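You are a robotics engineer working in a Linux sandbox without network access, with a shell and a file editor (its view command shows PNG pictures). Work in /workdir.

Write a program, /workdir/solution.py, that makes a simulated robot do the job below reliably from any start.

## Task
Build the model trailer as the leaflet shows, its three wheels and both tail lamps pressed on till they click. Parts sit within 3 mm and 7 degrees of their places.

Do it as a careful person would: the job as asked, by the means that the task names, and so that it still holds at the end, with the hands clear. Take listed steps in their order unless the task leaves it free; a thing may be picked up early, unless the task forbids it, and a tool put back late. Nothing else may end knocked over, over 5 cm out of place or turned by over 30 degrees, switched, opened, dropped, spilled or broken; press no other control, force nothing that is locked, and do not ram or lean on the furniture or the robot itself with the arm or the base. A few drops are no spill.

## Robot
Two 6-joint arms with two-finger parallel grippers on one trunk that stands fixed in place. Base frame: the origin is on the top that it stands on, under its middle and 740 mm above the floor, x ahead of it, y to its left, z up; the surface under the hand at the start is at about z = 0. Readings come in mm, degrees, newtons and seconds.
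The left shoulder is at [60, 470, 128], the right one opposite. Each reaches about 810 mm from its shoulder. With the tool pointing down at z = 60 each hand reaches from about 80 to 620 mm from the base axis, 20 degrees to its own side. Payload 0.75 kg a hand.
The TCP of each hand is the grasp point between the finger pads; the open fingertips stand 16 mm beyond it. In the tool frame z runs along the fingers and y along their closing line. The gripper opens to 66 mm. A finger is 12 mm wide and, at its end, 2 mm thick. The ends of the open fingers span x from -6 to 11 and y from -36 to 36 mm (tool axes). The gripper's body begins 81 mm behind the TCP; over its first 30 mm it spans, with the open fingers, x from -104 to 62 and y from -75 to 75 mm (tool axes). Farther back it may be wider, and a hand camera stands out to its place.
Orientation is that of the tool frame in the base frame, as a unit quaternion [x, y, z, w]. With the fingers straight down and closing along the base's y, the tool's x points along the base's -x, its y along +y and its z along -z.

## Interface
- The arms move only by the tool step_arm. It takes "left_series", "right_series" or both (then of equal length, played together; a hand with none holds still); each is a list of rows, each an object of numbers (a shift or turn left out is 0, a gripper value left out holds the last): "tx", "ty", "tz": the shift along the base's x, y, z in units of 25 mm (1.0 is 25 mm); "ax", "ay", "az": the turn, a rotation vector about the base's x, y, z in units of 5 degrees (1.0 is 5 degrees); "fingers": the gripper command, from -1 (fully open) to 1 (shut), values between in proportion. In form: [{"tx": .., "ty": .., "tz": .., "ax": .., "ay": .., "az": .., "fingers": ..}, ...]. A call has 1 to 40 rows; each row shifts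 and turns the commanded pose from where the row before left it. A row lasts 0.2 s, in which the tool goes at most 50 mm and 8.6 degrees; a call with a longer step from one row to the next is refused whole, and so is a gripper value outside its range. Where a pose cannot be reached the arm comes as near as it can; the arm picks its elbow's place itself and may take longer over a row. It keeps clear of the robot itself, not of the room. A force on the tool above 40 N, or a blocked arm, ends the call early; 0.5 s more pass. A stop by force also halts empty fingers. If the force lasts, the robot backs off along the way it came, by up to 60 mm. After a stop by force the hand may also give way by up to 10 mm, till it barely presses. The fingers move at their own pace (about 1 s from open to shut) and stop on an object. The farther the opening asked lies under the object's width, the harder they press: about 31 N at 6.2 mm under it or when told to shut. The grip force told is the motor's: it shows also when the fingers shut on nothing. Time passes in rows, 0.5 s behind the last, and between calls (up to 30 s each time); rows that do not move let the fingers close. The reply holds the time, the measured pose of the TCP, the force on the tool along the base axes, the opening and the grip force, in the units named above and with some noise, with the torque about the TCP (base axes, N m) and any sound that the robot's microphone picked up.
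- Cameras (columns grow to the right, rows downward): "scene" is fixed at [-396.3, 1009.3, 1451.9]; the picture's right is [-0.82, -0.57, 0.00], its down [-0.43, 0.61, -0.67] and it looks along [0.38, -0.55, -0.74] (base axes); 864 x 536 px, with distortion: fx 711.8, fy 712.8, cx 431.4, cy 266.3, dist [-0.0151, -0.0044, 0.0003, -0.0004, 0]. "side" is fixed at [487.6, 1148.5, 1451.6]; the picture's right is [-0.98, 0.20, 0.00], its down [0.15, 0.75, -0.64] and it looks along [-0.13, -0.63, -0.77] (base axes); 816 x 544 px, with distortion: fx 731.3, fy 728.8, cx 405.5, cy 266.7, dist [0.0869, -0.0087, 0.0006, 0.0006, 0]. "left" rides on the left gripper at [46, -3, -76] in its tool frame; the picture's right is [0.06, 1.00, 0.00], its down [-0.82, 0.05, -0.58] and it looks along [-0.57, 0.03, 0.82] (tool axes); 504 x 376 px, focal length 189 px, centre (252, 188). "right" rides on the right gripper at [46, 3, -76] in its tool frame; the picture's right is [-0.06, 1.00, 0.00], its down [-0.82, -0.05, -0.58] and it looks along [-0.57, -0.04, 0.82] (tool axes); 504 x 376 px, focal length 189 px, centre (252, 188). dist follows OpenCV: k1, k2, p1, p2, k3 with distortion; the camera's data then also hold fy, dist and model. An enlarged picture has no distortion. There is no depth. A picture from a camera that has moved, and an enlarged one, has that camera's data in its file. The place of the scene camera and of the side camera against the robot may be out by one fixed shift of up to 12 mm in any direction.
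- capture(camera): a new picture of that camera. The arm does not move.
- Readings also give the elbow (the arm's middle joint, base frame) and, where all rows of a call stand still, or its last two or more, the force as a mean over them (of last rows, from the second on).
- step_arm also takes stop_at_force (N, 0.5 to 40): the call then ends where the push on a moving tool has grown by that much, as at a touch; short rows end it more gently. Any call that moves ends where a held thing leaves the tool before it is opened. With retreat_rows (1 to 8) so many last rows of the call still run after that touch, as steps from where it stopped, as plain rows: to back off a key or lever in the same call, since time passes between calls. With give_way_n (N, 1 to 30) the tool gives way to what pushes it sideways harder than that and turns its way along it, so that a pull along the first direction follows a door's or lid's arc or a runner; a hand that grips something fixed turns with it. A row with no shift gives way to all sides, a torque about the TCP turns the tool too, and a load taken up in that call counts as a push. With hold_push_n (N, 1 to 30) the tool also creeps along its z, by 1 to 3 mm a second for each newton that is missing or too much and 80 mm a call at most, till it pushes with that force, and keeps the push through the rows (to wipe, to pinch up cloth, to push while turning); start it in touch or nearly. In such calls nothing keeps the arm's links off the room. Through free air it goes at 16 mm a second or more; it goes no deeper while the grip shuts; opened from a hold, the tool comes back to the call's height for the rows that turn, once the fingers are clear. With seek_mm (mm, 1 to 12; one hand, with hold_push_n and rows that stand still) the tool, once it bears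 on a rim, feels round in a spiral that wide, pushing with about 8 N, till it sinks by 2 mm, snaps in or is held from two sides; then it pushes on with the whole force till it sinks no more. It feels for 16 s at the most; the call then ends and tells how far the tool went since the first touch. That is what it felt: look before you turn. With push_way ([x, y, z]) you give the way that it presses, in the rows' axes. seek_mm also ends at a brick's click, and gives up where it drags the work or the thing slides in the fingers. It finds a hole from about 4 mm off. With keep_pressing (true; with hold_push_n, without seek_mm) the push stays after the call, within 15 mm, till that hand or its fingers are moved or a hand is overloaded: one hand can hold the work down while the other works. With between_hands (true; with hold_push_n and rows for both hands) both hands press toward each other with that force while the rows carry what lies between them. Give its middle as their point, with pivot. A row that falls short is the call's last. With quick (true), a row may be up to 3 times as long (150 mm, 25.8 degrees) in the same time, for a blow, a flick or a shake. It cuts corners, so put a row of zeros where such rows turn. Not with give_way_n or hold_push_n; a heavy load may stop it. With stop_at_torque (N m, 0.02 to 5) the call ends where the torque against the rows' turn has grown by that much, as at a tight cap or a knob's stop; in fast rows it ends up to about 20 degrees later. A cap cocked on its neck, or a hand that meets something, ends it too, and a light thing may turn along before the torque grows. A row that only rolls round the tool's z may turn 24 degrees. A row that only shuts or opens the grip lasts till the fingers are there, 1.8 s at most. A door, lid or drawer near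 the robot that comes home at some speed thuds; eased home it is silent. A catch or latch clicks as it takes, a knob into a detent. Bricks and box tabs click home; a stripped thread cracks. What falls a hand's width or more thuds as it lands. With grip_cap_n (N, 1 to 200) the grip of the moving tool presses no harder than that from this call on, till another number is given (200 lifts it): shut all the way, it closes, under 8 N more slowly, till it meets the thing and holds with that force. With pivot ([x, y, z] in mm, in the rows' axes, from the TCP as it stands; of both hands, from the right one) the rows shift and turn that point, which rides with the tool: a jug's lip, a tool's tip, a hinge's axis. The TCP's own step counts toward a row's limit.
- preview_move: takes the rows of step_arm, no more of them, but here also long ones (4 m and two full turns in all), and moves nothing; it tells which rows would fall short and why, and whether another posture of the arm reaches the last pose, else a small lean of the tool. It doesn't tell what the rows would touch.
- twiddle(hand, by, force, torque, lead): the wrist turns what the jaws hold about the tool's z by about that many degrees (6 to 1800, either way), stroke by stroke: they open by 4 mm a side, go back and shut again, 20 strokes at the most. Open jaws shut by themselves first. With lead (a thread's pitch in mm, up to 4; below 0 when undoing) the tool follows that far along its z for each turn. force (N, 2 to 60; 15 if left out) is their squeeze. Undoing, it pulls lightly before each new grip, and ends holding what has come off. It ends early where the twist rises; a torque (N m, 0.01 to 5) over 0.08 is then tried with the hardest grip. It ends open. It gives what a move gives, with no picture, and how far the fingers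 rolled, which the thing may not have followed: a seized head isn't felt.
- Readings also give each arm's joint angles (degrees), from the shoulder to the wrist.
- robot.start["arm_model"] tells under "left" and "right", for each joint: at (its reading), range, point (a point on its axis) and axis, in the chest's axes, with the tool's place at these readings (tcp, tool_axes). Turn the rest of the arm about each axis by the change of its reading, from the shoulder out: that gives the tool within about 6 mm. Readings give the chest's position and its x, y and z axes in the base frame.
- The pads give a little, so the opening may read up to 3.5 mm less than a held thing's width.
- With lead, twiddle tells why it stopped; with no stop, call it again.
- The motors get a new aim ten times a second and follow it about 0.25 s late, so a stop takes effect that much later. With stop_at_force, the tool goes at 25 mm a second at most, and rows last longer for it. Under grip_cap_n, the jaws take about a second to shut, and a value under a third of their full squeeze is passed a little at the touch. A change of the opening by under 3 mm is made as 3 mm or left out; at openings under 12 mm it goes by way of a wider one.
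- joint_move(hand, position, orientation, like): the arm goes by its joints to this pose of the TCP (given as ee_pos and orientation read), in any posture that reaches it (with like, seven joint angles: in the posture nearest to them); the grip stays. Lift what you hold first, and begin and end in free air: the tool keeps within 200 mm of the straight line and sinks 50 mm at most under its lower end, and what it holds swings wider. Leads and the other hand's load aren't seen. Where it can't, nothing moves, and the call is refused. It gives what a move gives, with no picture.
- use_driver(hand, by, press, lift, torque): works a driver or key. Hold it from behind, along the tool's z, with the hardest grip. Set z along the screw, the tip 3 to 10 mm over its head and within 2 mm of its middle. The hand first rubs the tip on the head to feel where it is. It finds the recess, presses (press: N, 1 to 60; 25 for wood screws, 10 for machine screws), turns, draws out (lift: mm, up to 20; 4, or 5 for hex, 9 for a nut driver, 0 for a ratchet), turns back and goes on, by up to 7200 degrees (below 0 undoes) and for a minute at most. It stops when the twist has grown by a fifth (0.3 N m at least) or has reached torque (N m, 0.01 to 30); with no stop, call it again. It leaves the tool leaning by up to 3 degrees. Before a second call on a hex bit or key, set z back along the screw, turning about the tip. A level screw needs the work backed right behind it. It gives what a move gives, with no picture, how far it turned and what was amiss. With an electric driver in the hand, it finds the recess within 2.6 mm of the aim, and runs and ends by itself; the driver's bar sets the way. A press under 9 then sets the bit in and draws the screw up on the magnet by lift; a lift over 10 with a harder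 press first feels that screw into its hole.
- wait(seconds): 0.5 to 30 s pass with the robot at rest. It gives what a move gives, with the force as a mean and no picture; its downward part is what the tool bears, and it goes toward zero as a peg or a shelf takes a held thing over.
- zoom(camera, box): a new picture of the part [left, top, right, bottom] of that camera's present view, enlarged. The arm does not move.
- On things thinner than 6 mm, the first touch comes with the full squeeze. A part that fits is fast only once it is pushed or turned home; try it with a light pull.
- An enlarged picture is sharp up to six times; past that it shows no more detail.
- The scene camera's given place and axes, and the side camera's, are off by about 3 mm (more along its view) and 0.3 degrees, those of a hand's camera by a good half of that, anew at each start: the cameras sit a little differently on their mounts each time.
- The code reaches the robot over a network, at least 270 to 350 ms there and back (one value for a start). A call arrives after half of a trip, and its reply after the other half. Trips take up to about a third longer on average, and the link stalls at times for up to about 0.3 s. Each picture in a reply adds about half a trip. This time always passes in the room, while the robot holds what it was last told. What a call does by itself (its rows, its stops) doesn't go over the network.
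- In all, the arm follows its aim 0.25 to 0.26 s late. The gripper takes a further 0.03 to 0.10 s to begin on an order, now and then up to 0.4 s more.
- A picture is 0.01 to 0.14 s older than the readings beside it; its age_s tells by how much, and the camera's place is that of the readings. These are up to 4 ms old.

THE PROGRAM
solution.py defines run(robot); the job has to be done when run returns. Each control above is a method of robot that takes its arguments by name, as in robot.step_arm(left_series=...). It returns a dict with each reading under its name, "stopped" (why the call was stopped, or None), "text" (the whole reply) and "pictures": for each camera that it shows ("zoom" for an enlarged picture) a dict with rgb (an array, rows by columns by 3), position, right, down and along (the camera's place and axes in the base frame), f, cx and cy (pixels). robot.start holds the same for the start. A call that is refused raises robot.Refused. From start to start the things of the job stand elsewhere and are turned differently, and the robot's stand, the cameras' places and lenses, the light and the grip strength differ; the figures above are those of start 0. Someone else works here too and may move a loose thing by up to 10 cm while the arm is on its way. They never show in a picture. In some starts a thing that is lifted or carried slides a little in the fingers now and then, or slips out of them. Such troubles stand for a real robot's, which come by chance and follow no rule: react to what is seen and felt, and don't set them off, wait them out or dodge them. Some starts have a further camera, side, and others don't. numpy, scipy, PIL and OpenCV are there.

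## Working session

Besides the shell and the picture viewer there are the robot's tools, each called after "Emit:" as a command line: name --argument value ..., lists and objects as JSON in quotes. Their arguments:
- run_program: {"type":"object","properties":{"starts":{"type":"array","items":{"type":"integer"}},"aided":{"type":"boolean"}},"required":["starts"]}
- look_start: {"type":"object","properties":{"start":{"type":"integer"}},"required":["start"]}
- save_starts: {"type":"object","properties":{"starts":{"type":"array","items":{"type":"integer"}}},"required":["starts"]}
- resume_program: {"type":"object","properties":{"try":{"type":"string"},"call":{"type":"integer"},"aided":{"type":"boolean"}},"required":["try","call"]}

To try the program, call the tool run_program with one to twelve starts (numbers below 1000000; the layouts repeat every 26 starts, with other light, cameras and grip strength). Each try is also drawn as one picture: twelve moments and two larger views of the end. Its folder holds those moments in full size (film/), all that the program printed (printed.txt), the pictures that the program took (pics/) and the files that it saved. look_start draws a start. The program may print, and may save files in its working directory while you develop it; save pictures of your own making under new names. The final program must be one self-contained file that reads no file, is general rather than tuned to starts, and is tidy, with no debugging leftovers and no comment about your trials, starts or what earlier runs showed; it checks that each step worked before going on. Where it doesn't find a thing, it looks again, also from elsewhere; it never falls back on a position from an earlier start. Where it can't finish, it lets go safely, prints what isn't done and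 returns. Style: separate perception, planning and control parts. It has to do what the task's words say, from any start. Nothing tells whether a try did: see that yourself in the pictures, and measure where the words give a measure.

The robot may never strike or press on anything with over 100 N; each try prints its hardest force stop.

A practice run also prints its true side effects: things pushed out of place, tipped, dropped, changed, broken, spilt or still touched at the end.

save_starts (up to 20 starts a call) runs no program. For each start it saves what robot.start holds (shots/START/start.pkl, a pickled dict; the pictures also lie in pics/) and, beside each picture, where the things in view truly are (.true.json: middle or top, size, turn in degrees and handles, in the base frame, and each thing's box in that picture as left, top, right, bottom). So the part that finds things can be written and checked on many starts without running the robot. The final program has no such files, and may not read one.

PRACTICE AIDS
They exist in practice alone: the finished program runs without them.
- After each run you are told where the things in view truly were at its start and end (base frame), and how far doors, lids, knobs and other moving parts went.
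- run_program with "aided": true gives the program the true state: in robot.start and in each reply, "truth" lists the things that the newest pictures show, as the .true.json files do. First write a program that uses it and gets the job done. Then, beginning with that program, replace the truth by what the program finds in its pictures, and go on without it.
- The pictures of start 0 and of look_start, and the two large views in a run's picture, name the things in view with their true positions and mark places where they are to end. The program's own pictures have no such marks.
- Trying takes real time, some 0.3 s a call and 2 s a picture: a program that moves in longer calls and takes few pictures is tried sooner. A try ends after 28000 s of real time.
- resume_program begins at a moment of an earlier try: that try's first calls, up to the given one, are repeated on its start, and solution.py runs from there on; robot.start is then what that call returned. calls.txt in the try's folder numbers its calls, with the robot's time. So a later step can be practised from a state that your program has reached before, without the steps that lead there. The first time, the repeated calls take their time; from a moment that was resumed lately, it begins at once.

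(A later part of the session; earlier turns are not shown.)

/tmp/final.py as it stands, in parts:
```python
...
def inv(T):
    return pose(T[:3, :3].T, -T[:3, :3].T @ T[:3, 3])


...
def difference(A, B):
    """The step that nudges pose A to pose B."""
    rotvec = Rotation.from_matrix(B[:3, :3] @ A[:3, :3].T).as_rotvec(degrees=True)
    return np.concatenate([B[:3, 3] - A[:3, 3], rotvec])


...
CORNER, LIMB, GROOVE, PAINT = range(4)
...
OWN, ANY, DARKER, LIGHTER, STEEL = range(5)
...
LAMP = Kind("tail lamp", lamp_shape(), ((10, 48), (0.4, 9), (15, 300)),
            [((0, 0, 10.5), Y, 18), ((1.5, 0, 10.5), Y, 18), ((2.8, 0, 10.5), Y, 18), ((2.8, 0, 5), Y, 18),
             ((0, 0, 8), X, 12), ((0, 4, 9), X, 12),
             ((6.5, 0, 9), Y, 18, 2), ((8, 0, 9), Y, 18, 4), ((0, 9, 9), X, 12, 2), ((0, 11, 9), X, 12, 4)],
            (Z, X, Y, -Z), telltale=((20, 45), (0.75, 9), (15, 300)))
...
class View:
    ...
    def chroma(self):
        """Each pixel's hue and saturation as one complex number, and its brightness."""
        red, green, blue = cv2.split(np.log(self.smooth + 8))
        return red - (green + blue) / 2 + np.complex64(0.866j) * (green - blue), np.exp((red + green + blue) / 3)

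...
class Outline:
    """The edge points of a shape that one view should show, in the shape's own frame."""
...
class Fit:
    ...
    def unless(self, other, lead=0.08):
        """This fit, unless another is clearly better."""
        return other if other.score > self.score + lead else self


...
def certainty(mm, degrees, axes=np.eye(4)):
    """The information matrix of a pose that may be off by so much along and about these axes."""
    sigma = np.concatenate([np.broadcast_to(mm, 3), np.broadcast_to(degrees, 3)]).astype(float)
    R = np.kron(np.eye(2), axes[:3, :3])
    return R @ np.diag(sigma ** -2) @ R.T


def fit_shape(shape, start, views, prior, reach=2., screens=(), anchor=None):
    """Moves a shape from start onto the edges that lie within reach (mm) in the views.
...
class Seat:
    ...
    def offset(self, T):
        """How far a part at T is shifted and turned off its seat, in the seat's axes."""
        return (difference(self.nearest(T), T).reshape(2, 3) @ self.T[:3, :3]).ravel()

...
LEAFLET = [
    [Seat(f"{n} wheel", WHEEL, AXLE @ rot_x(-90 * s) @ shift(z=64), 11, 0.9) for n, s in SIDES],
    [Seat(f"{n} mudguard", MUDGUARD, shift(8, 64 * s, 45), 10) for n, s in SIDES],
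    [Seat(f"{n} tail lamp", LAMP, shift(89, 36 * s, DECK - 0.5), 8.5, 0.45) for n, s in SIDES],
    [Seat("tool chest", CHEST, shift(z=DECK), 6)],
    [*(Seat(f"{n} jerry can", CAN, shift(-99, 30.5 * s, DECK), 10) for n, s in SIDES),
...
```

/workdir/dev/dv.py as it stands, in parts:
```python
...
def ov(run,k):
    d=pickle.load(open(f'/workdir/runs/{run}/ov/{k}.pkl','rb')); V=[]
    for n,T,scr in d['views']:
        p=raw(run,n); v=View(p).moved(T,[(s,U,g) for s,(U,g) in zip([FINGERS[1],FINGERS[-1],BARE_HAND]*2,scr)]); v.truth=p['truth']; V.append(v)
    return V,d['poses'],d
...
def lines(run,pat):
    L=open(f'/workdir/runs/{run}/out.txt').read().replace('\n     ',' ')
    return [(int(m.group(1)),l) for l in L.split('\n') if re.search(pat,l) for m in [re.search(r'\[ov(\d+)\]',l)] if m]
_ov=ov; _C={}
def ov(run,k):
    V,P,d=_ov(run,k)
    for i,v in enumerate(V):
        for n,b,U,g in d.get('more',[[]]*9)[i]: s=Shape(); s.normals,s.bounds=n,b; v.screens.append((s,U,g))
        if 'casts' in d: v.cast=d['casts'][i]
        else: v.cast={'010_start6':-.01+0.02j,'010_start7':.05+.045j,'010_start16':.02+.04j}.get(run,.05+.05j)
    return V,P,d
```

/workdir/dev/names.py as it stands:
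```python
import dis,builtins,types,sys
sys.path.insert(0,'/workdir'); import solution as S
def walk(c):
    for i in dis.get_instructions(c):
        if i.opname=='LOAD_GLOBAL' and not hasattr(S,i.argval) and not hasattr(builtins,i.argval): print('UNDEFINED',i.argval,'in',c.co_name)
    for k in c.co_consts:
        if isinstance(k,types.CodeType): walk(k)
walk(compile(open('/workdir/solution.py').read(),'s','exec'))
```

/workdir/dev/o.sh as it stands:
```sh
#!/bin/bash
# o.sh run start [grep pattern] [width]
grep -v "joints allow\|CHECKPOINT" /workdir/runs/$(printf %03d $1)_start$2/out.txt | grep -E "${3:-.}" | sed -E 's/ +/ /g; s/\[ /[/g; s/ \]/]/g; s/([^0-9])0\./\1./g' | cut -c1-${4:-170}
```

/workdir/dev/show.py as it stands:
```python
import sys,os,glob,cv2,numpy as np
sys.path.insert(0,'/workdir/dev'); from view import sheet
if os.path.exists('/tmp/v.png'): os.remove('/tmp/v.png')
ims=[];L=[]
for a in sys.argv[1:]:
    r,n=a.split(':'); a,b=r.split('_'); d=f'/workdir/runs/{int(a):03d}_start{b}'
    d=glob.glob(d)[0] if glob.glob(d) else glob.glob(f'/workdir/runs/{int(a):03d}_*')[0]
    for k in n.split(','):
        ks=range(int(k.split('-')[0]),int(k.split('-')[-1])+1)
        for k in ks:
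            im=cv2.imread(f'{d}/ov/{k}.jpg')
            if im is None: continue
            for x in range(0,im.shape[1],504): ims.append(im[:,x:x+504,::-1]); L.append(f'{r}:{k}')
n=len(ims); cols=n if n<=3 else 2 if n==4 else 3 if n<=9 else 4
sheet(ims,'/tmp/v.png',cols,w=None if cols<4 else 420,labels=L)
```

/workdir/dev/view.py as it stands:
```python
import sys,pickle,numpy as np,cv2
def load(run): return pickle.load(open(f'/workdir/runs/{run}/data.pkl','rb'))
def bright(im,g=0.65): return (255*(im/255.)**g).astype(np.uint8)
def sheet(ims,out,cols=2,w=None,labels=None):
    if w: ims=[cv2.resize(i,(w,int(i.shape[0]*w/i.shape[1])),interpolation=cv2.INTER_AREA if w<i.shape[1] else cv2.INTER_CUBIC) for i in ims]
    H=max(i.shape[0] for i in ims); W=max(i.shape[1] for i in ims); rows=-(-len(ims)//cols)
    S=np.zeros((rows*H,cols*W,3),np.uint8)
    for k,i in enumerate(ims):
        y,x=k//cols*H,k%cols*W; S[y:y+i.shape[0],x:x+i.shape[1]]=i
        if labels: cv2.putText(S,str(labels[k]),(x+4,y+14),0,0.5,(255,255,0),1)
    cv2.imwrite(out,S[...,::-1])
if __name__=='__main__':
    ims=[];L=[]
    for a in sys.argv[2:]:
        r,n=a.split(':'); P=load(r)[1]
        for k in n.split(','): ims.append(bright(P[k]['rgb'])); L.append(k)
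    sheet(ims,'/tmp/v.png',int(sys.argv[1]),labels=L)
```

View /tmp/v.png

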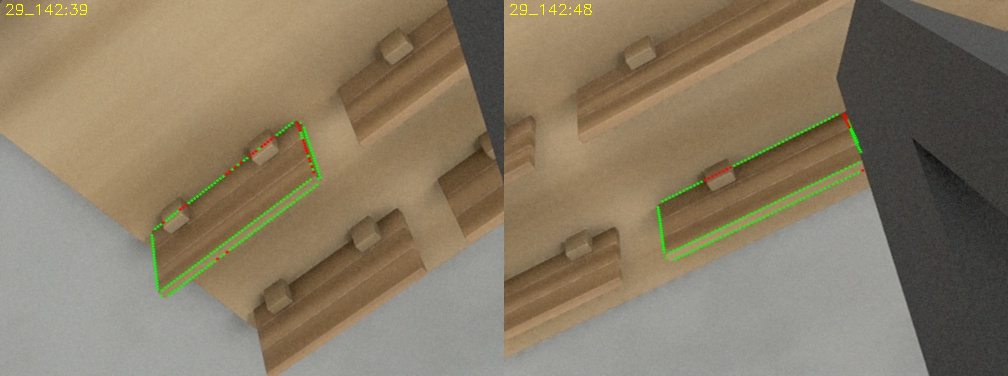

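```bash
cd /workdir; for s in 144 164 170; do echo "--- $s"; dev/o.sh 29 $s . 230 | grep -v "nofind\|survey\|align\|hold" | sed -E 's/\[[.0-9]+ [.0-9]+\] moved.*\[ov/[ov/; s/approached as far as the arm can//' | grep -B5 -A2 TROUBLE | cut -c1-190; done
```

```text
--- 144
#363 659s refit tail lamp .91 [-.05 -.01 1.66 1.25 3.23 .39] bottom 5.67 [ov112]
#366 666s gripped 17.20 18 miss [-.07 1.1 -.13] [1.13 .1 .39]
#371 681s track left .86 615 [.34 .17 -.18 .13 .1 -.02] [ov113]
#375 681s gauge .94 off [-.12 .35 50.48 -.54 -.11 -.61] inhand [-.1 .21 -.33 .08 -.29 .52] [ov114]
#380 689s gauge .68 off [.82 1.29 11.44 .17 -5.15 -.46] inhand [-1.03 -.03 -.25 -.16 -5.11 .14] [ov115]
#380 689s TROUBLE the left tail lamp has slid in the fingers 
#388 714s track left .91 634 [.2 -.19 -.03 -.06 .02 -.01] [ov116]
#394 733s === plan tail lamp left tail lamp right 36.86 18 [-.26 . -.97] [86. 39. 62. -15. 77. 93.]
--
#987 1702s === plan roof rack roof rack right 39.33 10 [. . -1.] [70. 37. 61. . 82. -16.]
#990 1714s refit roof rack .88 [-1.47 -1.92 .05 .08 .09 .07] bottom 14.61 [ov230]
#993 1718s refit roof rack .89 [.16 .01 -.15 .05 -.04 .02] bottom 14.42 [ov231]
#996 1725s gripped 8.80 10 miss [1.25 .61 .53] [.95 .42 .94]
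#999 1735s TEXT stopped in row 5 (right hand): the held thing left the tool; the commanded pose is now the measured one 
#1000 1736s TROUBLE the robot stopped: stopped in row 5 (right hand): the held thing left the tool; the commanded pose is now the measured one 
#1008 1752s track left .86 373 [.1 -.72 -.19 .08 -.05 .1] [ov232]
#1012 1758s found roof rack .94 [353.58 -330.85 20.83] [. . 1.] [ov233]
--- 164
#606 953s inspect gas bottle 1.14 off [-.09 -.06 .01 .1 .08 .] 1.14 [-.26 .17 -. .56 .45 -.] [.85 .86] [ov148]
#606 953s === plan jerry can None right 26.36 29 [.87 . -.5] [26. 21. 127. 71. 65. -143.]
#609 981s refit jerry can .69 [-2.26 -3.53 .59 6.43 -3.96 -1.4] bottom .13 [ov149]
#612 985s refit jerry can .84 [-.12 .08 .85 -.22 -1.36 -.13] bottom .19 [ov150]
#613 989s TEXT None right hand out of reach, : row 9 (row 9: the arm would meet the robot's body; short by 5.0 mm and .0 degrees)
#614 990s TROUBLE the robot stopped: out of reach 
#626 1019s track left .86 530 [.36 -.49 .07 -.11 -.03 .13] [ov151]
#627 1023s === plan jerry can None right 38.68 29 [-.99 . .13] [52. 14. 115. 10. 50. 78.]
--- 170
#79 149s found long board .90 [375.81 350.3 23.01] [. . 1.] [ov43]
#121 238s found long board .90 [319.13 349.14 22.72] [-. . 1.] [ov63]
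#121 238s missing {}
#121 238s bring right 51 [. . -1.] 37 [238. 22. 10.] -180.00
#126 248s track right .34 488 [-143.13 129.8 -.75 .25 -.15 116.35] [ov65]
#126 248s TROUBLE the chassis was not seen 
#137 274s track left .79 709 [17.7 -97.39 -1.02 -.09 -.08 1.59] [ov66]
#138 284s bring right 51 [. . -1.] 50 [238. 22. 10.] -180.00
--
#386 690s DONE left mudguard True wall 817 cpu 70 pics 208
#386 690s === plan tail lamp left tail lamp right 29.92 18 [-.13 . -.99] [84. 39. 62. -7. 77. -92.]
#389 703s refit tail lamp .96 [-.37 -.32 -.09 -. . -.4] bottom 5.93 [ov116]
#392 707s refit tail lamp .99 [.22 .06 1.59 .02 -. .68] bottom 7.52 [ov117]
#393 710s TEXT None right hand out of reach, : row 9 (row 9: the arm would meet the robot's body; short by 4.0 mm and .0 degrees)
#394 712s TROUBLE the robot stopped: out of reach 
#404 731s track left .90 646 [-.05 -.48 .25 -.13 .02 -.09] [ov118]
#405 736s === plan tail lamp left tail lamp right 24.98 18 [-.13 . -.99] [84. 39. 62. -7. 77. -92.]
#407 744s refit tail lamp .97 [-.17 .17 -1.57 -.03 -. -.49] bottom 5.95 [ov119]
#410 748s refit tail lamp .98 [-.26 .16 -.61 -.02 -.01 .4] bottom 5.33 [ov120]
#411 752s TEXT None right hand out of reach, : row 9 (row 9: the arm would meet the robot's body; short by 4.0 mm and .0 degrees)
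#412 753s TROUBLE the robot stopped: out of reach 
#422 773s track left .90 639 [.41 -.02 .09 -.08 .04 .11] [ov121]
#423 777s === plan tail lamp None right 35.68 12 [. -.38 -.92] [59. 21. 107. 21. 64. 49.]
--
#821 1452s refit wheel 1.16 [-.1 -.41 .12 . .02 -.55] bottom .11 [ov197]
#824 1457s refit wheel 1.12 [.24 .1 .28 . .06 -.2] bottom .38 [ov198]
#826 1462s gripped 49.00 52.40 miss [-.12 .23 -.06] [-.82 .73 .63]
#831 1475s track left .85 515 [.44 -.22 1.28 .14 .13 .03] [ov199]
#835 1475s gauge 1.06 off [1.33 .03 57.08 .36 -.01 -.] inhand [.83 .11 .39 .09 -.07 .05] [ov200]
#835 1475s TROUBLE the spare wheel has slid in the fingers 
#843 1494s track left .88 512 [.31 -.23 .04 .03 -.04 -.1] [ov201]
#849 1514s === plan wheel spare wheel right 37.43 52.40 [.26 . -.97] [61. 46. 51. -13. 75. -114.]
```

```bash
cd /workdir; python dev/show.py 29_144:114,115; dev/o.sh 29 144 . 230 | awk -F'[# ]' '$2>=375 && $2<=440' | grep -v "nofind\|survey" | sed -E 's/\[[.0-9]+ [.0-9]+\] moved.*\[ov/[ov/' | cut -c1-150
```

```text
#375 681s gauge .94 off [-.12 .35 50.48 -.54 -.11 -.61] inhand [-.1 .21 -.33 .08 -.29 .52] [ov114]
#375 681s hold 11.85
#380 689s gauge .68 off [.82 1.29 11.44 .17 -5.15 -.46] inhand [-1.03 -.03 -.25 -.16 -5.11 .14] [ov115]
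#380 689s align [.85 1.27 -. .04 -5.15 .47] gap 2.94 error 1.62
#380 689s hold -1.30
#380 689s TROUBLE the left tail lamp has slid in the fingers 
#388 714s track left .91 634 [.2 -.19 -.03 -.06 .02 -.01] [ov116]
#389 718s hold -1.28
#389 718s hold -2.33
#394 733s === plan tail lamp left tail lamp right 36.86 18 [-.26 . -.97] [86. 39. 62. -15. 77. 93.]
#396 741s refit tail lamp .92 [-1.78 -.25 .12 -. -. 1.04] bottom .12 [ov117]
#399 745s refit tail lamp .98 [-.67 -.53 1.18 .01 -.03 -.44] bottom 1.29 [ov118]
#402 752s gripped 17.20 18 miss [1.1 1.99 .75] [.37 .59 .56]
#403 754s hold 14.56
#407 764s track left .86 618 [.27 .93 -.53 .21 .06 -.09] [ov119]
#411 764s gauge .73 off [-.83 2.42 45.17 .6 .21 -.61] inhand [-.59 .44 1.22 .04 -.1 .12] [ov120]
#411 764s hold 14.60
#416 772s gauge .90 off [.62 1.74 9.52 .17 .57 -.63] inhand [.26 .06 -.7 .08 -.57 .49] [ov121]
#416 772s align [.66 1.73 -. .18 .57 .63] gap 1.02 error 1.98
#421 776s gauge .89 off [-.13 .13 9.41 -.04 .59 -.29] inhand [.02 -.03 .04 .1 .18 .21] [ov122]
#421 776s align [-.13 .14 . -.03 .59 .29] gap .91 error .25
#426 785s gauge .86 off [.23 -.25 2.19 .62 -.03 -.12] inhand [.01 -.14 .07 .26 .52 .06] [ov123]
#426 785s ENTER left tail lamp 0 sunk 6.31 [.73 .61 -.12]
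#428 791s push 10 [.1 9. 11.6] 17.20
#432 791s gauge .89 off [.25 -.23 1.4 -.42 .57 -.21] inhand [.06 .11 -.19 -.05 -.37 .03] [ov124]
#433 796s TEXT None heard: snap
#433 796s push 18 [-.7 -5.7 6.8] 17.20
#437 796s gauge .89 off [.48 -.23 .4 -.42 .15 -.35] inhand [.04 .04 -.11 .02 -. -.01] [ov125]
```

View /tmp/v.png

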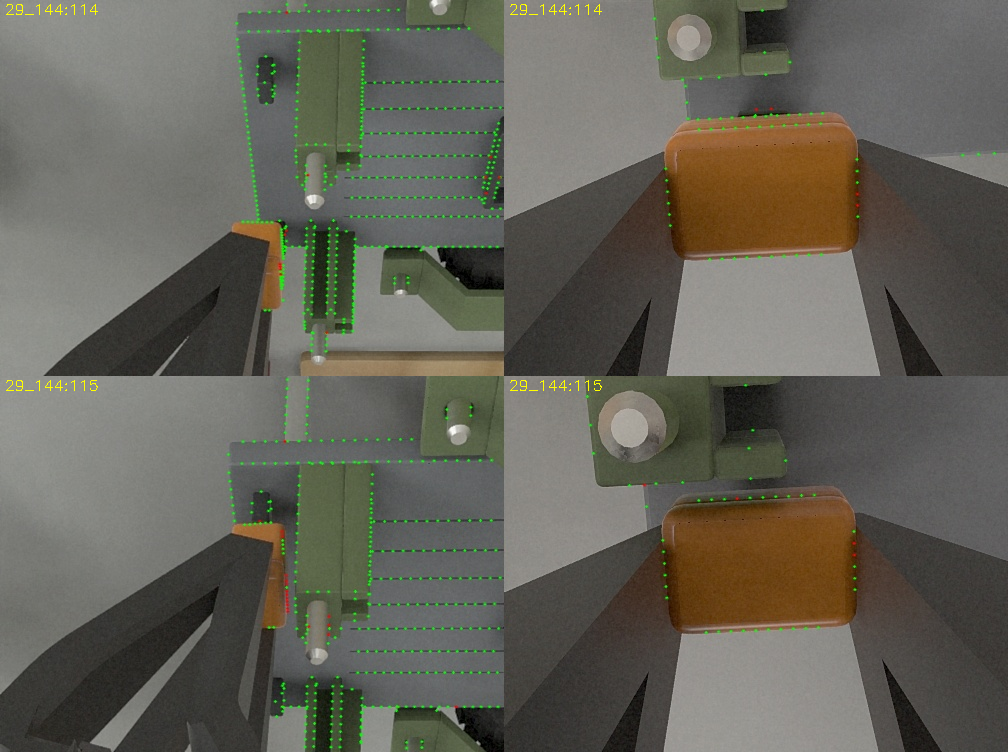

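```bash
cd /workdir; cat > /tmp/t43.py <<'E'
exec(open('/workdir/dev/dv.py').read())
for run,k in(('029_start144',114),('029_start144',115),('028_start131',102),('028_start135',94)):
    V,P,d=ov(run,k); v=V[1]; c,l=v.chroma(); c=c-v.cast
    x=330 if k==94 else 255
    print(run,k)
    print(' '.join(f'{y}:{np.angle(c[y,x-3:x+4].mean(),deg=True):.0f}/{abs(c[y,x-3:x+4].mean()):.2f}/{l[y,x]:.0f}' for y in range(102,134,3)))
E
python /tmp/t43.py
```

```text
029_start144 114
102:-170/0.05/39 105:-168/0.04/36 108:-170/0.05/36 111:53/0.06/35 114:44/0.42/17 117:34/0.58/72 120:34/0.87/72 123:35/1.04/70 126:32/0.96/72 129:30/0.86/75 132:35/1.17/66
029_start144 115
102:76/0.17/35 105:47/0.05/26 108:39/0.03/23 111:48/0.05/25 114:30/0.06/52 117:40/0.16/42 120:37/0.35/33 123:40/0.68/26 126:46/0.57/33 129:39/1.17/24 132:39/1.34/28
028_start131 102
102:-89/0.02/28 105:-26/0.03/38 108:-1/0.05/44 111:19/0.11/38 114:31/0.25/32 117:35/0.56/29 120:36/1.09/26 123:39/0.52/38 126:38/0.69/28 129:38/1.22/24 132:40/1.45/26
028_start135 94
102:-117/0.05/44 105:-132/0.03/46 108:-70/0.03/49 111:8/0.16/54 114:13/0.32/58 117:20/0.44/52 120:22/0.61/45 123:25/0.70/46 126:27/0.76/43 129:29/0.88/37 132:21/0.53/55
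```

```bash
cd /workdir; cat > /tmp/t44.py <<'E'
exec(open('/workdir/dev/dv.py').read())
seqs=[]
for r in sorted(glob.glob('runs/02[789]_*')):
    run=r[5:]; cur=None
    for l in open(r+'/out.txt').read().replace('\n     ',' ').split('\n'):
        m=re.search(r'=== plan (.*)',l)
        if m:
            cur=None
            for s in LEAFLET[2]:
                if s.name in m[1]: cur=(run,s,[]); seqs.append(cur)
        if cur and 's gauge' in l: cur[2].append(int(re.search(r'\[ov(\d+)\]',l)[1]))
_init=Outline.__init__
def patched(mode):
    def f(self,shape,T,view,*a,**k):
        _init(self,shape,T,view,*a,**k)
        if shape is LAMP.shape:
            g=(self.plainness<1)&(self.kinds==CORNER)
            if mode=='A': self.tints=np.where(g,ANY,self.tints)
            if mode=='B': self.weights=np.where(g,0.1,1)*self.weights
            if mode=='AB': self.tints=np.where(g,ANY,self.tints); self.weights=np.where(g,0.3,1)*self.weights
    Outline.__init__=f
R={}
for run,seat,ks in seqs:
    data=[ov(run,k) for k in ks]
    for V,_,_ in data:
        for v in V: v.doubt=0.3
    for mode in('0','A','B','AB','C'):
        patched(mode); H=None
        for i,(V,P,d) in enumerate(data):
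            tool=d['dump'][0]
            if H is None: H=d['dump'][1]
            prior=certainty((3,1,3),(0.8,5,0.8),tool)
            fit=fit_shape(LAMP.shape,tool@H,V,prior,2.5)
            if mode=='C': fit=fit_shape(LAMP.shape,tool@H,V,prior,0.5).unless(fit,0.04)
            off=seat.offset(fit.T); ch=difference(H,inv(tool)@fit.T); H=inv(tool)@fit.T
            R.setdefault(mode,[]).append((i,off[2],off[4],ch[4],fit.support,off[0]))
for mode,a in R.items():
    a=np.array(a); air=a[(a[:,0]>0)&(a[:,1]>9)]; deep=a[a[:,1]<2.5]
    print(mode,'air change',len(air),np.percentile(abs(air[:,3]),[50,90,97,100]),'deep tilt',len(deep),np.percentile(abs(deep[:,2]),[50,90,97,100]),'x',np.percentile(abs(deep[:,5]),[50,90,100]),'support',np.percentile(a[:,4],[0,5,50]))
E
time python /tmp/t44.py
```

```text
0 air change 147 [0.3  2.31 4.09 7.3 ] deep tilt 232 [0.26 1.64 3.37 4.31] x [0.22 0.65 1.72] support [0.68 0.76 0.89]
A air change 145 [0.3  1.96 3.15 6.47] deep tilt 234 [0.38 2.56 6.46 7.94] x [0.16 0.46 0.8 ] support [0.7  0.79 0.9 ]
B air change 146 [0.2  0.75 1.42 3.22] deep tilt 232 [0.26 1.64 5.21 6.86] x [0.15 0.42 0.76] support [0.61 0.82 0.91]
AB air change 145 [0.24 1.06 1.86 2.25] deep tilt 232 [0.34 2.34 6.29 7.72] x [0.13 0.45 0.73] support [0.65 0.81 0.91]
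C air change 146 [0.31 2.23 3.15 3.89] deep tilt 232 [0.25 1.82 3.75 7.64] x [0.22 0.64 1.32] support [0.69 0.79 0.89]
real	1m3.912s
user	1m2.801s
sys	0m0.591s
```

```bash
cd /workdir; ls; wc -l src/*; ls runs | tail -5; cat dev/mk.sh; cat dev/sub.py
```

```text
dev
pics
runs
shots
solution.py
src
start0
   115 src/00_head.py
    65 src/05_kin.py
   167 src/10_shape.py
   100 src/12_models.py
   161 src/14_parts.py
   299 src/20_vision.py
    73 src/25_calib.py
   197 src/28_detect.py
   260 src/30_eyes.py
   111 src/34_routes.py
   377 src/36_grasps.py
   172 src/40_control.py
   492 src/50_handling.py
   162 src/60_job.py
  2751 total
029_start149
029_start159
029_start164
029_start165
029_start170
#!/bin/bash
# usage: mk.sh [experiment file]  -> solution.py with dev hooks
cd /workdir; { echo "import os; os.environ['OMP_NUM_THREADS']=os.environ['OPENBLAS_NUM_THREADS']='1'"; cat src/*.py dev/hooks.py $1; } > solution.py; python dev/names.py
def sub(f,a,b):
    import glob; f=glob.glob(f'/workdir/src/{f}*')[0] if '/' not in f else f
    s=open(f).read(); assert s.count(a)>=1,(f,a); assert s.count(a)==1,('many',f,a); open(f,'w').write(s.replace(a,b,1))
def cut(f,a,b,new):
    import glob; f=glob.glob(f'/workdir/src/{f}*')[0] if '/' not in f else f
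    s=open(f).read(); i=s.index(a); j=s.index(b,i+1) if b else len(s); open(f,'w').write(s[:i]+new+s[j:])
```

```bash
cd /workdir; cat src/30_eyes*
```

```text
# =============================================================================
# Perception: keeping track of the chassis and the parts with the hand cameras
# =============================================================================

class Trouble(Exception):
    """A step did not work out as it should."""


class Part:
    """A part with its pose: on the table, or in the tool frame while it is held."""

    def __init__(self, kind, T, grasp=None):
        self.kind, self.T, self.grasp = kind, T, grasp

    @property
    def middle(self):
        return apply(self.T, self.kind.middle)

    @property
    def points(self):
        return apply(self.T, self.kind.points[::len(self.kind.points) // 60 + 1])


def hand_screens(tool, gap, margin):
    """The parts of a hand that may stand between a camera and a thing."""
    return [(FINGERS[side], tool @ shift(0, side * gap / 2), margin) for side in FINGERS] + [(BARE_HAND, tool, 2)]


def look(arm, points, margin=0., screens=()):
    """An enlarged picture of the hand camera that holds these points and a margin (mm) round them."""
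    camera = arm.lens.moved(arm.tool @ arm.calibration.mount)
    size = np.array([camera.width, camera.height], float)
    around = np.reshape(points, (-1, 1, 3)) + margin * grid(1, 1, camera.T[:3, :2].T)
    pixels = np.clip(camera.project(around.reshape(-1, 3)), 0, size)
    half = size * np.clip(((np.ptp(pixels, axis=0) + 12) / size).max(), 1 / 6, 1) / 2
    middle = np.clip((pixels.min(0) + pixels.max(0)) / 2, half, size - half)
    box = np.round(np.concatenate([middle - half, middle + half])).tolist()
    view = View(arm.rig.call("zoom", camera=arm.name, box=box)["pictures"]["zoom"], arm.cast)
    hands = hand_screens(arm.tool, arm.gap + 2.6, 0.6) + hand_screens(arm.other.tool, arm.other.gap, 1.2)
    return view.moved(arm.tool @ arm.calibration.mount, hands + list(screens))


def fit_guided(seat, T, views):
    """Fits a part near T, in the chassis frame, as one that can only slide along its seat."""
    start = seat.nearest(T) @ shift(z=seat.offset(T)[2])
    return fit_shape(seat.kind.shape, start, views, certainty((0.3, 0.3, 2), 0.3, seat.T), 2.5)


ON_TABLE = certainty((20, 20, 2), (0.4, 0.4, 10))
TABLE_CELLS = lattice(range(70, 500, 10), range(-320, 321, 10), (0,))
TABLE_GREY = (-180, 180), (0, 0.2), (45, 300)


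class Scene:
    """What is known of the things on the table: the trailer as built so far, and the loose parts."""

    def __init__(self, rig):
        self.rig, self.arms = rig, rig.arms
        self.chassis = self.work_pose = None
        self.trailer = CHASSIS
        self.mounted, self.clicked = {}, set()
        self.loose, self.last_places = [], []
        self.bareness = np.zeros(len(TABLE_CELLS))

    def mount(self, seat, T):
        """Notes a part as sitting at T in the chassis frame, or with None as gone from its seat."""
        self.mounted = {s: U for s, U in {**self.mounted, seat: T}.items() if U is not None}
        self.trailer = Shape().add(CHASSIS)
        for s, U in self.mounted.items():
            self.trailer.add(s.kind.shape, s.nearest(U) if s.holds(U) else U, s.kind is RACK)

    def forget(self, part):
        self.loose.remove(part)
        self.last_places.append(part.middle)

    def obstacles(self, near, but=None):
        """The shapes and poses of the trailer and of the loose parts near a point, but for one."""
        parts = [p for p in self.loose if p is not but and norm(p.middle - near) < 130 + p.kind.radius]
        return [(p.kind.shape, p.T) for p in parts] + [(self.trailer, self.chassis)]

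    def screens(self, near, but=None):
        return [(shape, T, 0.5) for shape, T in self.obstacles(near, but)] + self.held_screens()

    def held_screens(self):
        return [(arm.held.kind.shape, arm.tool @ arm.held.T, 1.5) for arm in self.arms if arm.held]

    def chassis_points(self):
        return apply(self.chassis, CHASSIS.surface()[::20])

    def track_chassis(self, arm):
        """Finds the chassis anew in a picture of this arm."""
        view = look(arm, self.chassis_points(), 5, self.held_screens())
        fit = fit_shape(self.trailer, self.chassis, [view], ON_TABLE, 6)
        centre, yaw = apply(self.chassis, CHASSIS_MIDDLE), yaw_of(self.chassis)
        for reach, swing in ((25, 9), (130, 180)):
            if fit.support < 0.74:
                if reach > 50:
                    view = look(arm, centre + grid(220, 110), 0, self.held_screens())
                yaws = yaw + np.arange(-swing, swing + 1, 3)
                fit = max(fit, search_chassis(self.trailer, view, centre, reach, yaws, ON_TABLE), key=lambda f: f.score)
        trace("track", arm.name, fit.support, fit.count, difference(self.chassis, fit.T), view=view, items=[(self.trailer, fit.T)])
        if fit.support < (0.5 if norm(difference(self.chassis, fit.T)) < 6 else 0.62) or fit.count < 60:
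            raise Trouble("the chassis was not seen")
        self.chassis = level(fit.T)
        return fit.T

    def spot(self, arm, points, wanted):
        """Adds the loose parts that this arm's camera shows round these points, up to so many of each kind."""
        def known():
            fixed = [(self.trailer, self.chassis, 0.), (arm.rig.room, np.eye(4), 0.)]
            return [(p.kind.shape, p.T, 0.5) for p in self.loose] + fixed

        view = look(arm, points, 0, known())
        free = open_pixels(view)
        for kind, count in wanted.items():
            candidates = blob_places if kind.shape.telltale else outline_places
            for place, lie in candidates(kind, view, free) if count else ():
                if not count or any(p.kind.shape.clearance(apply(inv(p.T), [place]))[0] < 3 for p in self.loose):
                    continue
                close = look(arm, place, 1.15 * kind.radius + 10, known())
                fit = identify(kind, close, place, lie)
                good = convincing(kind, fit, close) and arm.rig.room.clearance(apply(fit.T, kind.points)).min() > -15
                trace("found" if good else "nofind", kind.name, fit.support, apply(fit.T, kind.middle), fit.T[2, :3], view=close, items=[(kind.shape, fit.T)])
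                if good:
                    self.loose.append(Part(kind, fit.T))
                    count -= 1
        trace("survey", arm.name, view=view)
        pixels = view.project(TABLE_CELLS)[None]
        seen = view.shows(pixels) * sample(open_pixels(view.moved(view.T, view.screens + known())), pixels)
        self.bareness += (seen * (2 * sample(view.mask(TABLE_GREY), pixels) - 1))[0]

    def spot_fallen(self, arm, kind, point):
        """Adds a part that has fallen near this point, maybe on the trailer or aslant, if this arm sees it."""
        alike = [(s.kind.shape, self.chassis @ T, 0.5) for s, T in self.mounted.items()
                 if s.kind.shape.colour == kind.shape.colour]
        view = look(arm, point + grid(130, 65), 0, alike + [(p.kind.shape, p.T, 0.5) for p in self.loose])
        blobs = [place for place, _ in blob_places(kind, view, open_pixels(view))]
        for place in sorted(blobs, key=lambda place: norm(place - point))[:2] + [point]:
            close = look(arm, place, 1.8 * kind.radius + 10, self.screens(place))
            fits = [fit for fit in identify_fallen(kind, close, place) if self.has_room(kind, fit.T)]
            fit = max(fits, key=lambda f: f.score * convincing(kind, f, close), default=Fit(np.eye(4)))
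            trace("fallen", kind.name, fit.count and convincing(kind, fit, close), fit.support, apply(fit.T, kind.middle), fit.T[2, :3], view=close, items=[(kind.shape, fit.T)], dump=place)
            if convincing(kind, fit, close):
                self.loose.append(Part(kind, fit.T))
                return

    def has_room(self, kind, T):
        """Whether a part could be about at T, for the table and the trailer."""
        points = apply(T, kind.points)
        in_trailer = self.trailer.clearance(apply(inv(self.chassis), points)) < 1.5
        return points[:, 2].min() > -15 and in_trailer.mean() < 0.7

    def refit(self, arm, part, earlier=()):
        """Fits a part anew from close by, along with earlier views; one that is not there is forgotten."""
        view = look(arm, part.points, 8, self.screens(part.middle, part))
        shape, close_by = part.kind.shape, certainty((3, 3, 0.1), (0.1, 0.1, 3))
        fit = fit_resting(part.kind, part.T, [*earlier, view], 6)
        if earlier:
            fit = fit_shape(shape, fit.T, [view], close_by, 2)
        if norm(fit.T[:3, 3] - part.T[:3, 3]) > 5:
            fit = fit_shape(shape, part.T, [view], close_by, 3).unless(fit)
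        for lie in (part.T, None):
            if fit.support < 0.72:
                fit = fit.unless(identify(part.kind, view, part.middle, lie))
        trace("refit", part.kind.name, fit.support, difference(part.T, fit.T), "bottom", apply(fit.T, part.kind.points)[:, 2].min(), view=view, items=[(part.kind.shape, fit.T)])
        if fit.support < 0.5:
            self.forget(part)
            raise Trouble(f"the {part.kind.name} is not where it was seen")
        part.T = part.kind.nearest(fit.T, part.T)
        return view

    def locate(self, arm, kind, T, prior, shifts=()):
        """The pose of a part near T as this arm sees it, without a view of the chassis."""
        view = look(arm, apply(T, kind.points), 12, [(CHASSIS, self.chassis, 0.)])
        fit = seek_shape(kind.shape, T, [view], prior, shifts)
        trace("locate", kind.name, fit.support, difference(T, fit.T), view=view, items=[(kind.shape, fit.T)])
        if fit.support < 0.5:
            raise Trouble(f"the {kind.name} is not where it was expected")
        return fit.T

    def register(self, arm, place, points, screens):
        """A close picture of these points, near a place on the chassis, with its camera placed in the chassis frame."""
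        around = apply(self.chassis, place * (0.7, 0.4, 0) + grid(80, 80) + DECK * Z)
        views = [look(arm, around, 10), look(arm, points, 8)]
        fit = seek_shape(self.trailer, arm.outlook @ self.chassis, views, ON_TABLE, grid(9, 6), 0.76, screens)
        if fit.support < 0.55:
            trace("register failed", arm.name, fit.support, fit.count, views=views, items=[(self.trailer, fit.T)])
            raise Trouble("the chassis was not seen")
        to_chassis = inv(fit.T)
        hands = [(shape, to_chassis @ T, grow) for shape, T, grow in views[1].screens]
        view = views[1].moved(to_chassis @ views[1].T, hands + [(self.trailer, np.eye(4), 0.)])
        view.doubt = 0.3
        return view, fit

    def stereo(self, arm, place, points, screens):
        """Views of these points from both hands in the chassis frame, and the chassis as this arm sees it."""
        (far, by_other), (near, by_own) = (self.register(a, place, points, screens) for a in (arm.other, arm))
        self.note = (np.array([by_other.support, by_own.support]), "moved", difference(arm.other.outlook @ self.chassis, by_other.T)[[0, 1, 5]], "cams", difference(by_other.T, by_own.T)[[0, 1, 2, 5]])
        self.chassis = level(by_own.T)
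        arm.outlook, arm.other.outlook = by_own.T @ inv(self.chassis), by_other.T @ inv(self.chassis)
        return [far, near], by_own.T

    def gauge(self, arm, seat, entered=False):
        """Measures how the arm holds its part, near or in its seat; gives the chassis as this arm sees it."""
        held = arm.held
        points = np.vstack([apply(arm.tool, held.points), apply(self.chassis, seat.T[:3, 3])])
        views, chassis = self.stereo(arm, seat.T[:3, 3], points, self.held_screens())
        tool = inv(chassis) @ arm.tool
        expected = tool @ held.T
        pinch = apply(expected, held.grasp.point)
        slips = [difference(expected, shift(*pinch + way) @ turn(angle * tool[:3, 1]) @ shift(*-pinch) @ expected)
                 for angle in (0, -12, 12, -28, 28) for way in grid(7, 7, (tool[:3, 0], tool[:3, 2]))]
        prior = certainty((3, 1, 3), (0.8, 5, 0.8), tool)
        fit = seek_shape(held.kind.shape, expected, views, prior, slips, 0.72)
        if entered:
            fit = fit_guided(seat, expected, views).unless(fit, 0.12)
        trace("gauge", fit.support, "off", seat.offset(fit.T), "inhand", difference(held.T, inv(tool) @ fit.T), *self.note,
              views=views, items=[(self.trailer, np.eye(4)), (held.kind.shape, fit.T)], dump=(tool, held.T))
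        if fit.support < 0.45:
            raise Trouble(f"the {held.kind.name} was not seen in the fingers")
        held.T = held.kind.nearest(inv(tool) @ fit.T, held.T)
        held.grasp = held.grasp.slid(held.T)
        return chassis

    def doubtful_seats(self):
        """The seats that lie open to the two hands' view, but do not show their parts."""
        views, _ = self.stereo(self.rig.left, CHASSIS_MIDDLE, self.chassis_points(), [])
        doubtful = []
        for seat, T in list(self.mounted.items()):
            self.mount(seat, None)
            rest = [(self.trailer, np.eye(4), 0.)]
            fit = fit_guided(seat, T, [view.moved(view.T, view.screens[:-1] + rest) for view in views])
            self.mount(seat, T)
            whole = sum(len(Outline(seat.kind.shape, T, view.moved(view.T, ())).places) for view in views)
            trace("review", seat.name, fit.support, int(100 * fit.count / whole), seat.offset(fit.T))
            if fit.count > whole / 3 and (fit.support < 0.33 or fit.support > 0.6 and not seat.holds(fit.T)):
                doubtful.append(seat)
        trace("reviewed", views=views, items=[(self.trailer, np.eye(4))])
        return doubtful

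    def inspect(self, arm, seat):
        """Measures how the part in a seat sits; one that is not there is forgotten."""
        shape, T = seat.kind.shape, self.mounted[seat]
        expected = self.chassis @ T
        self.mount(seat, None)
        try:
            views, _ = self.stereo(arm, T[:3, 3], apply(expected, seat.kind.points), [(shape, expected, 1.5)])
        finally:
            self.mount(seat, T)
        fit = fit_guided(seat, T, views)
        free = seek_shape(shape, T, views, certainty(3, 3), grid(5, 5, (X, Y, Z)), 0.74)
        trace("inspect", seat.name, fit.support, "off", seat.offset(fit.T), free.support, seat.offset(free.T), self.note[0], views=views, items=[(self.trailer, np.eye(4)), (seat.kind.shape, fit.T)])
        fit = fit.unless(free, 0.08 if seat.holds(free.T) else 0.18)
        self.mount(seat, fit.T if fit.support > 0.45 else None)
        if seat not in self.mounted:
            self.clicked.discard(seat)
            self.last_places.append(apply(self.chassis, T[:3, 3]))
            raise Trouble(f"the {seat.name} is not in its place")
```

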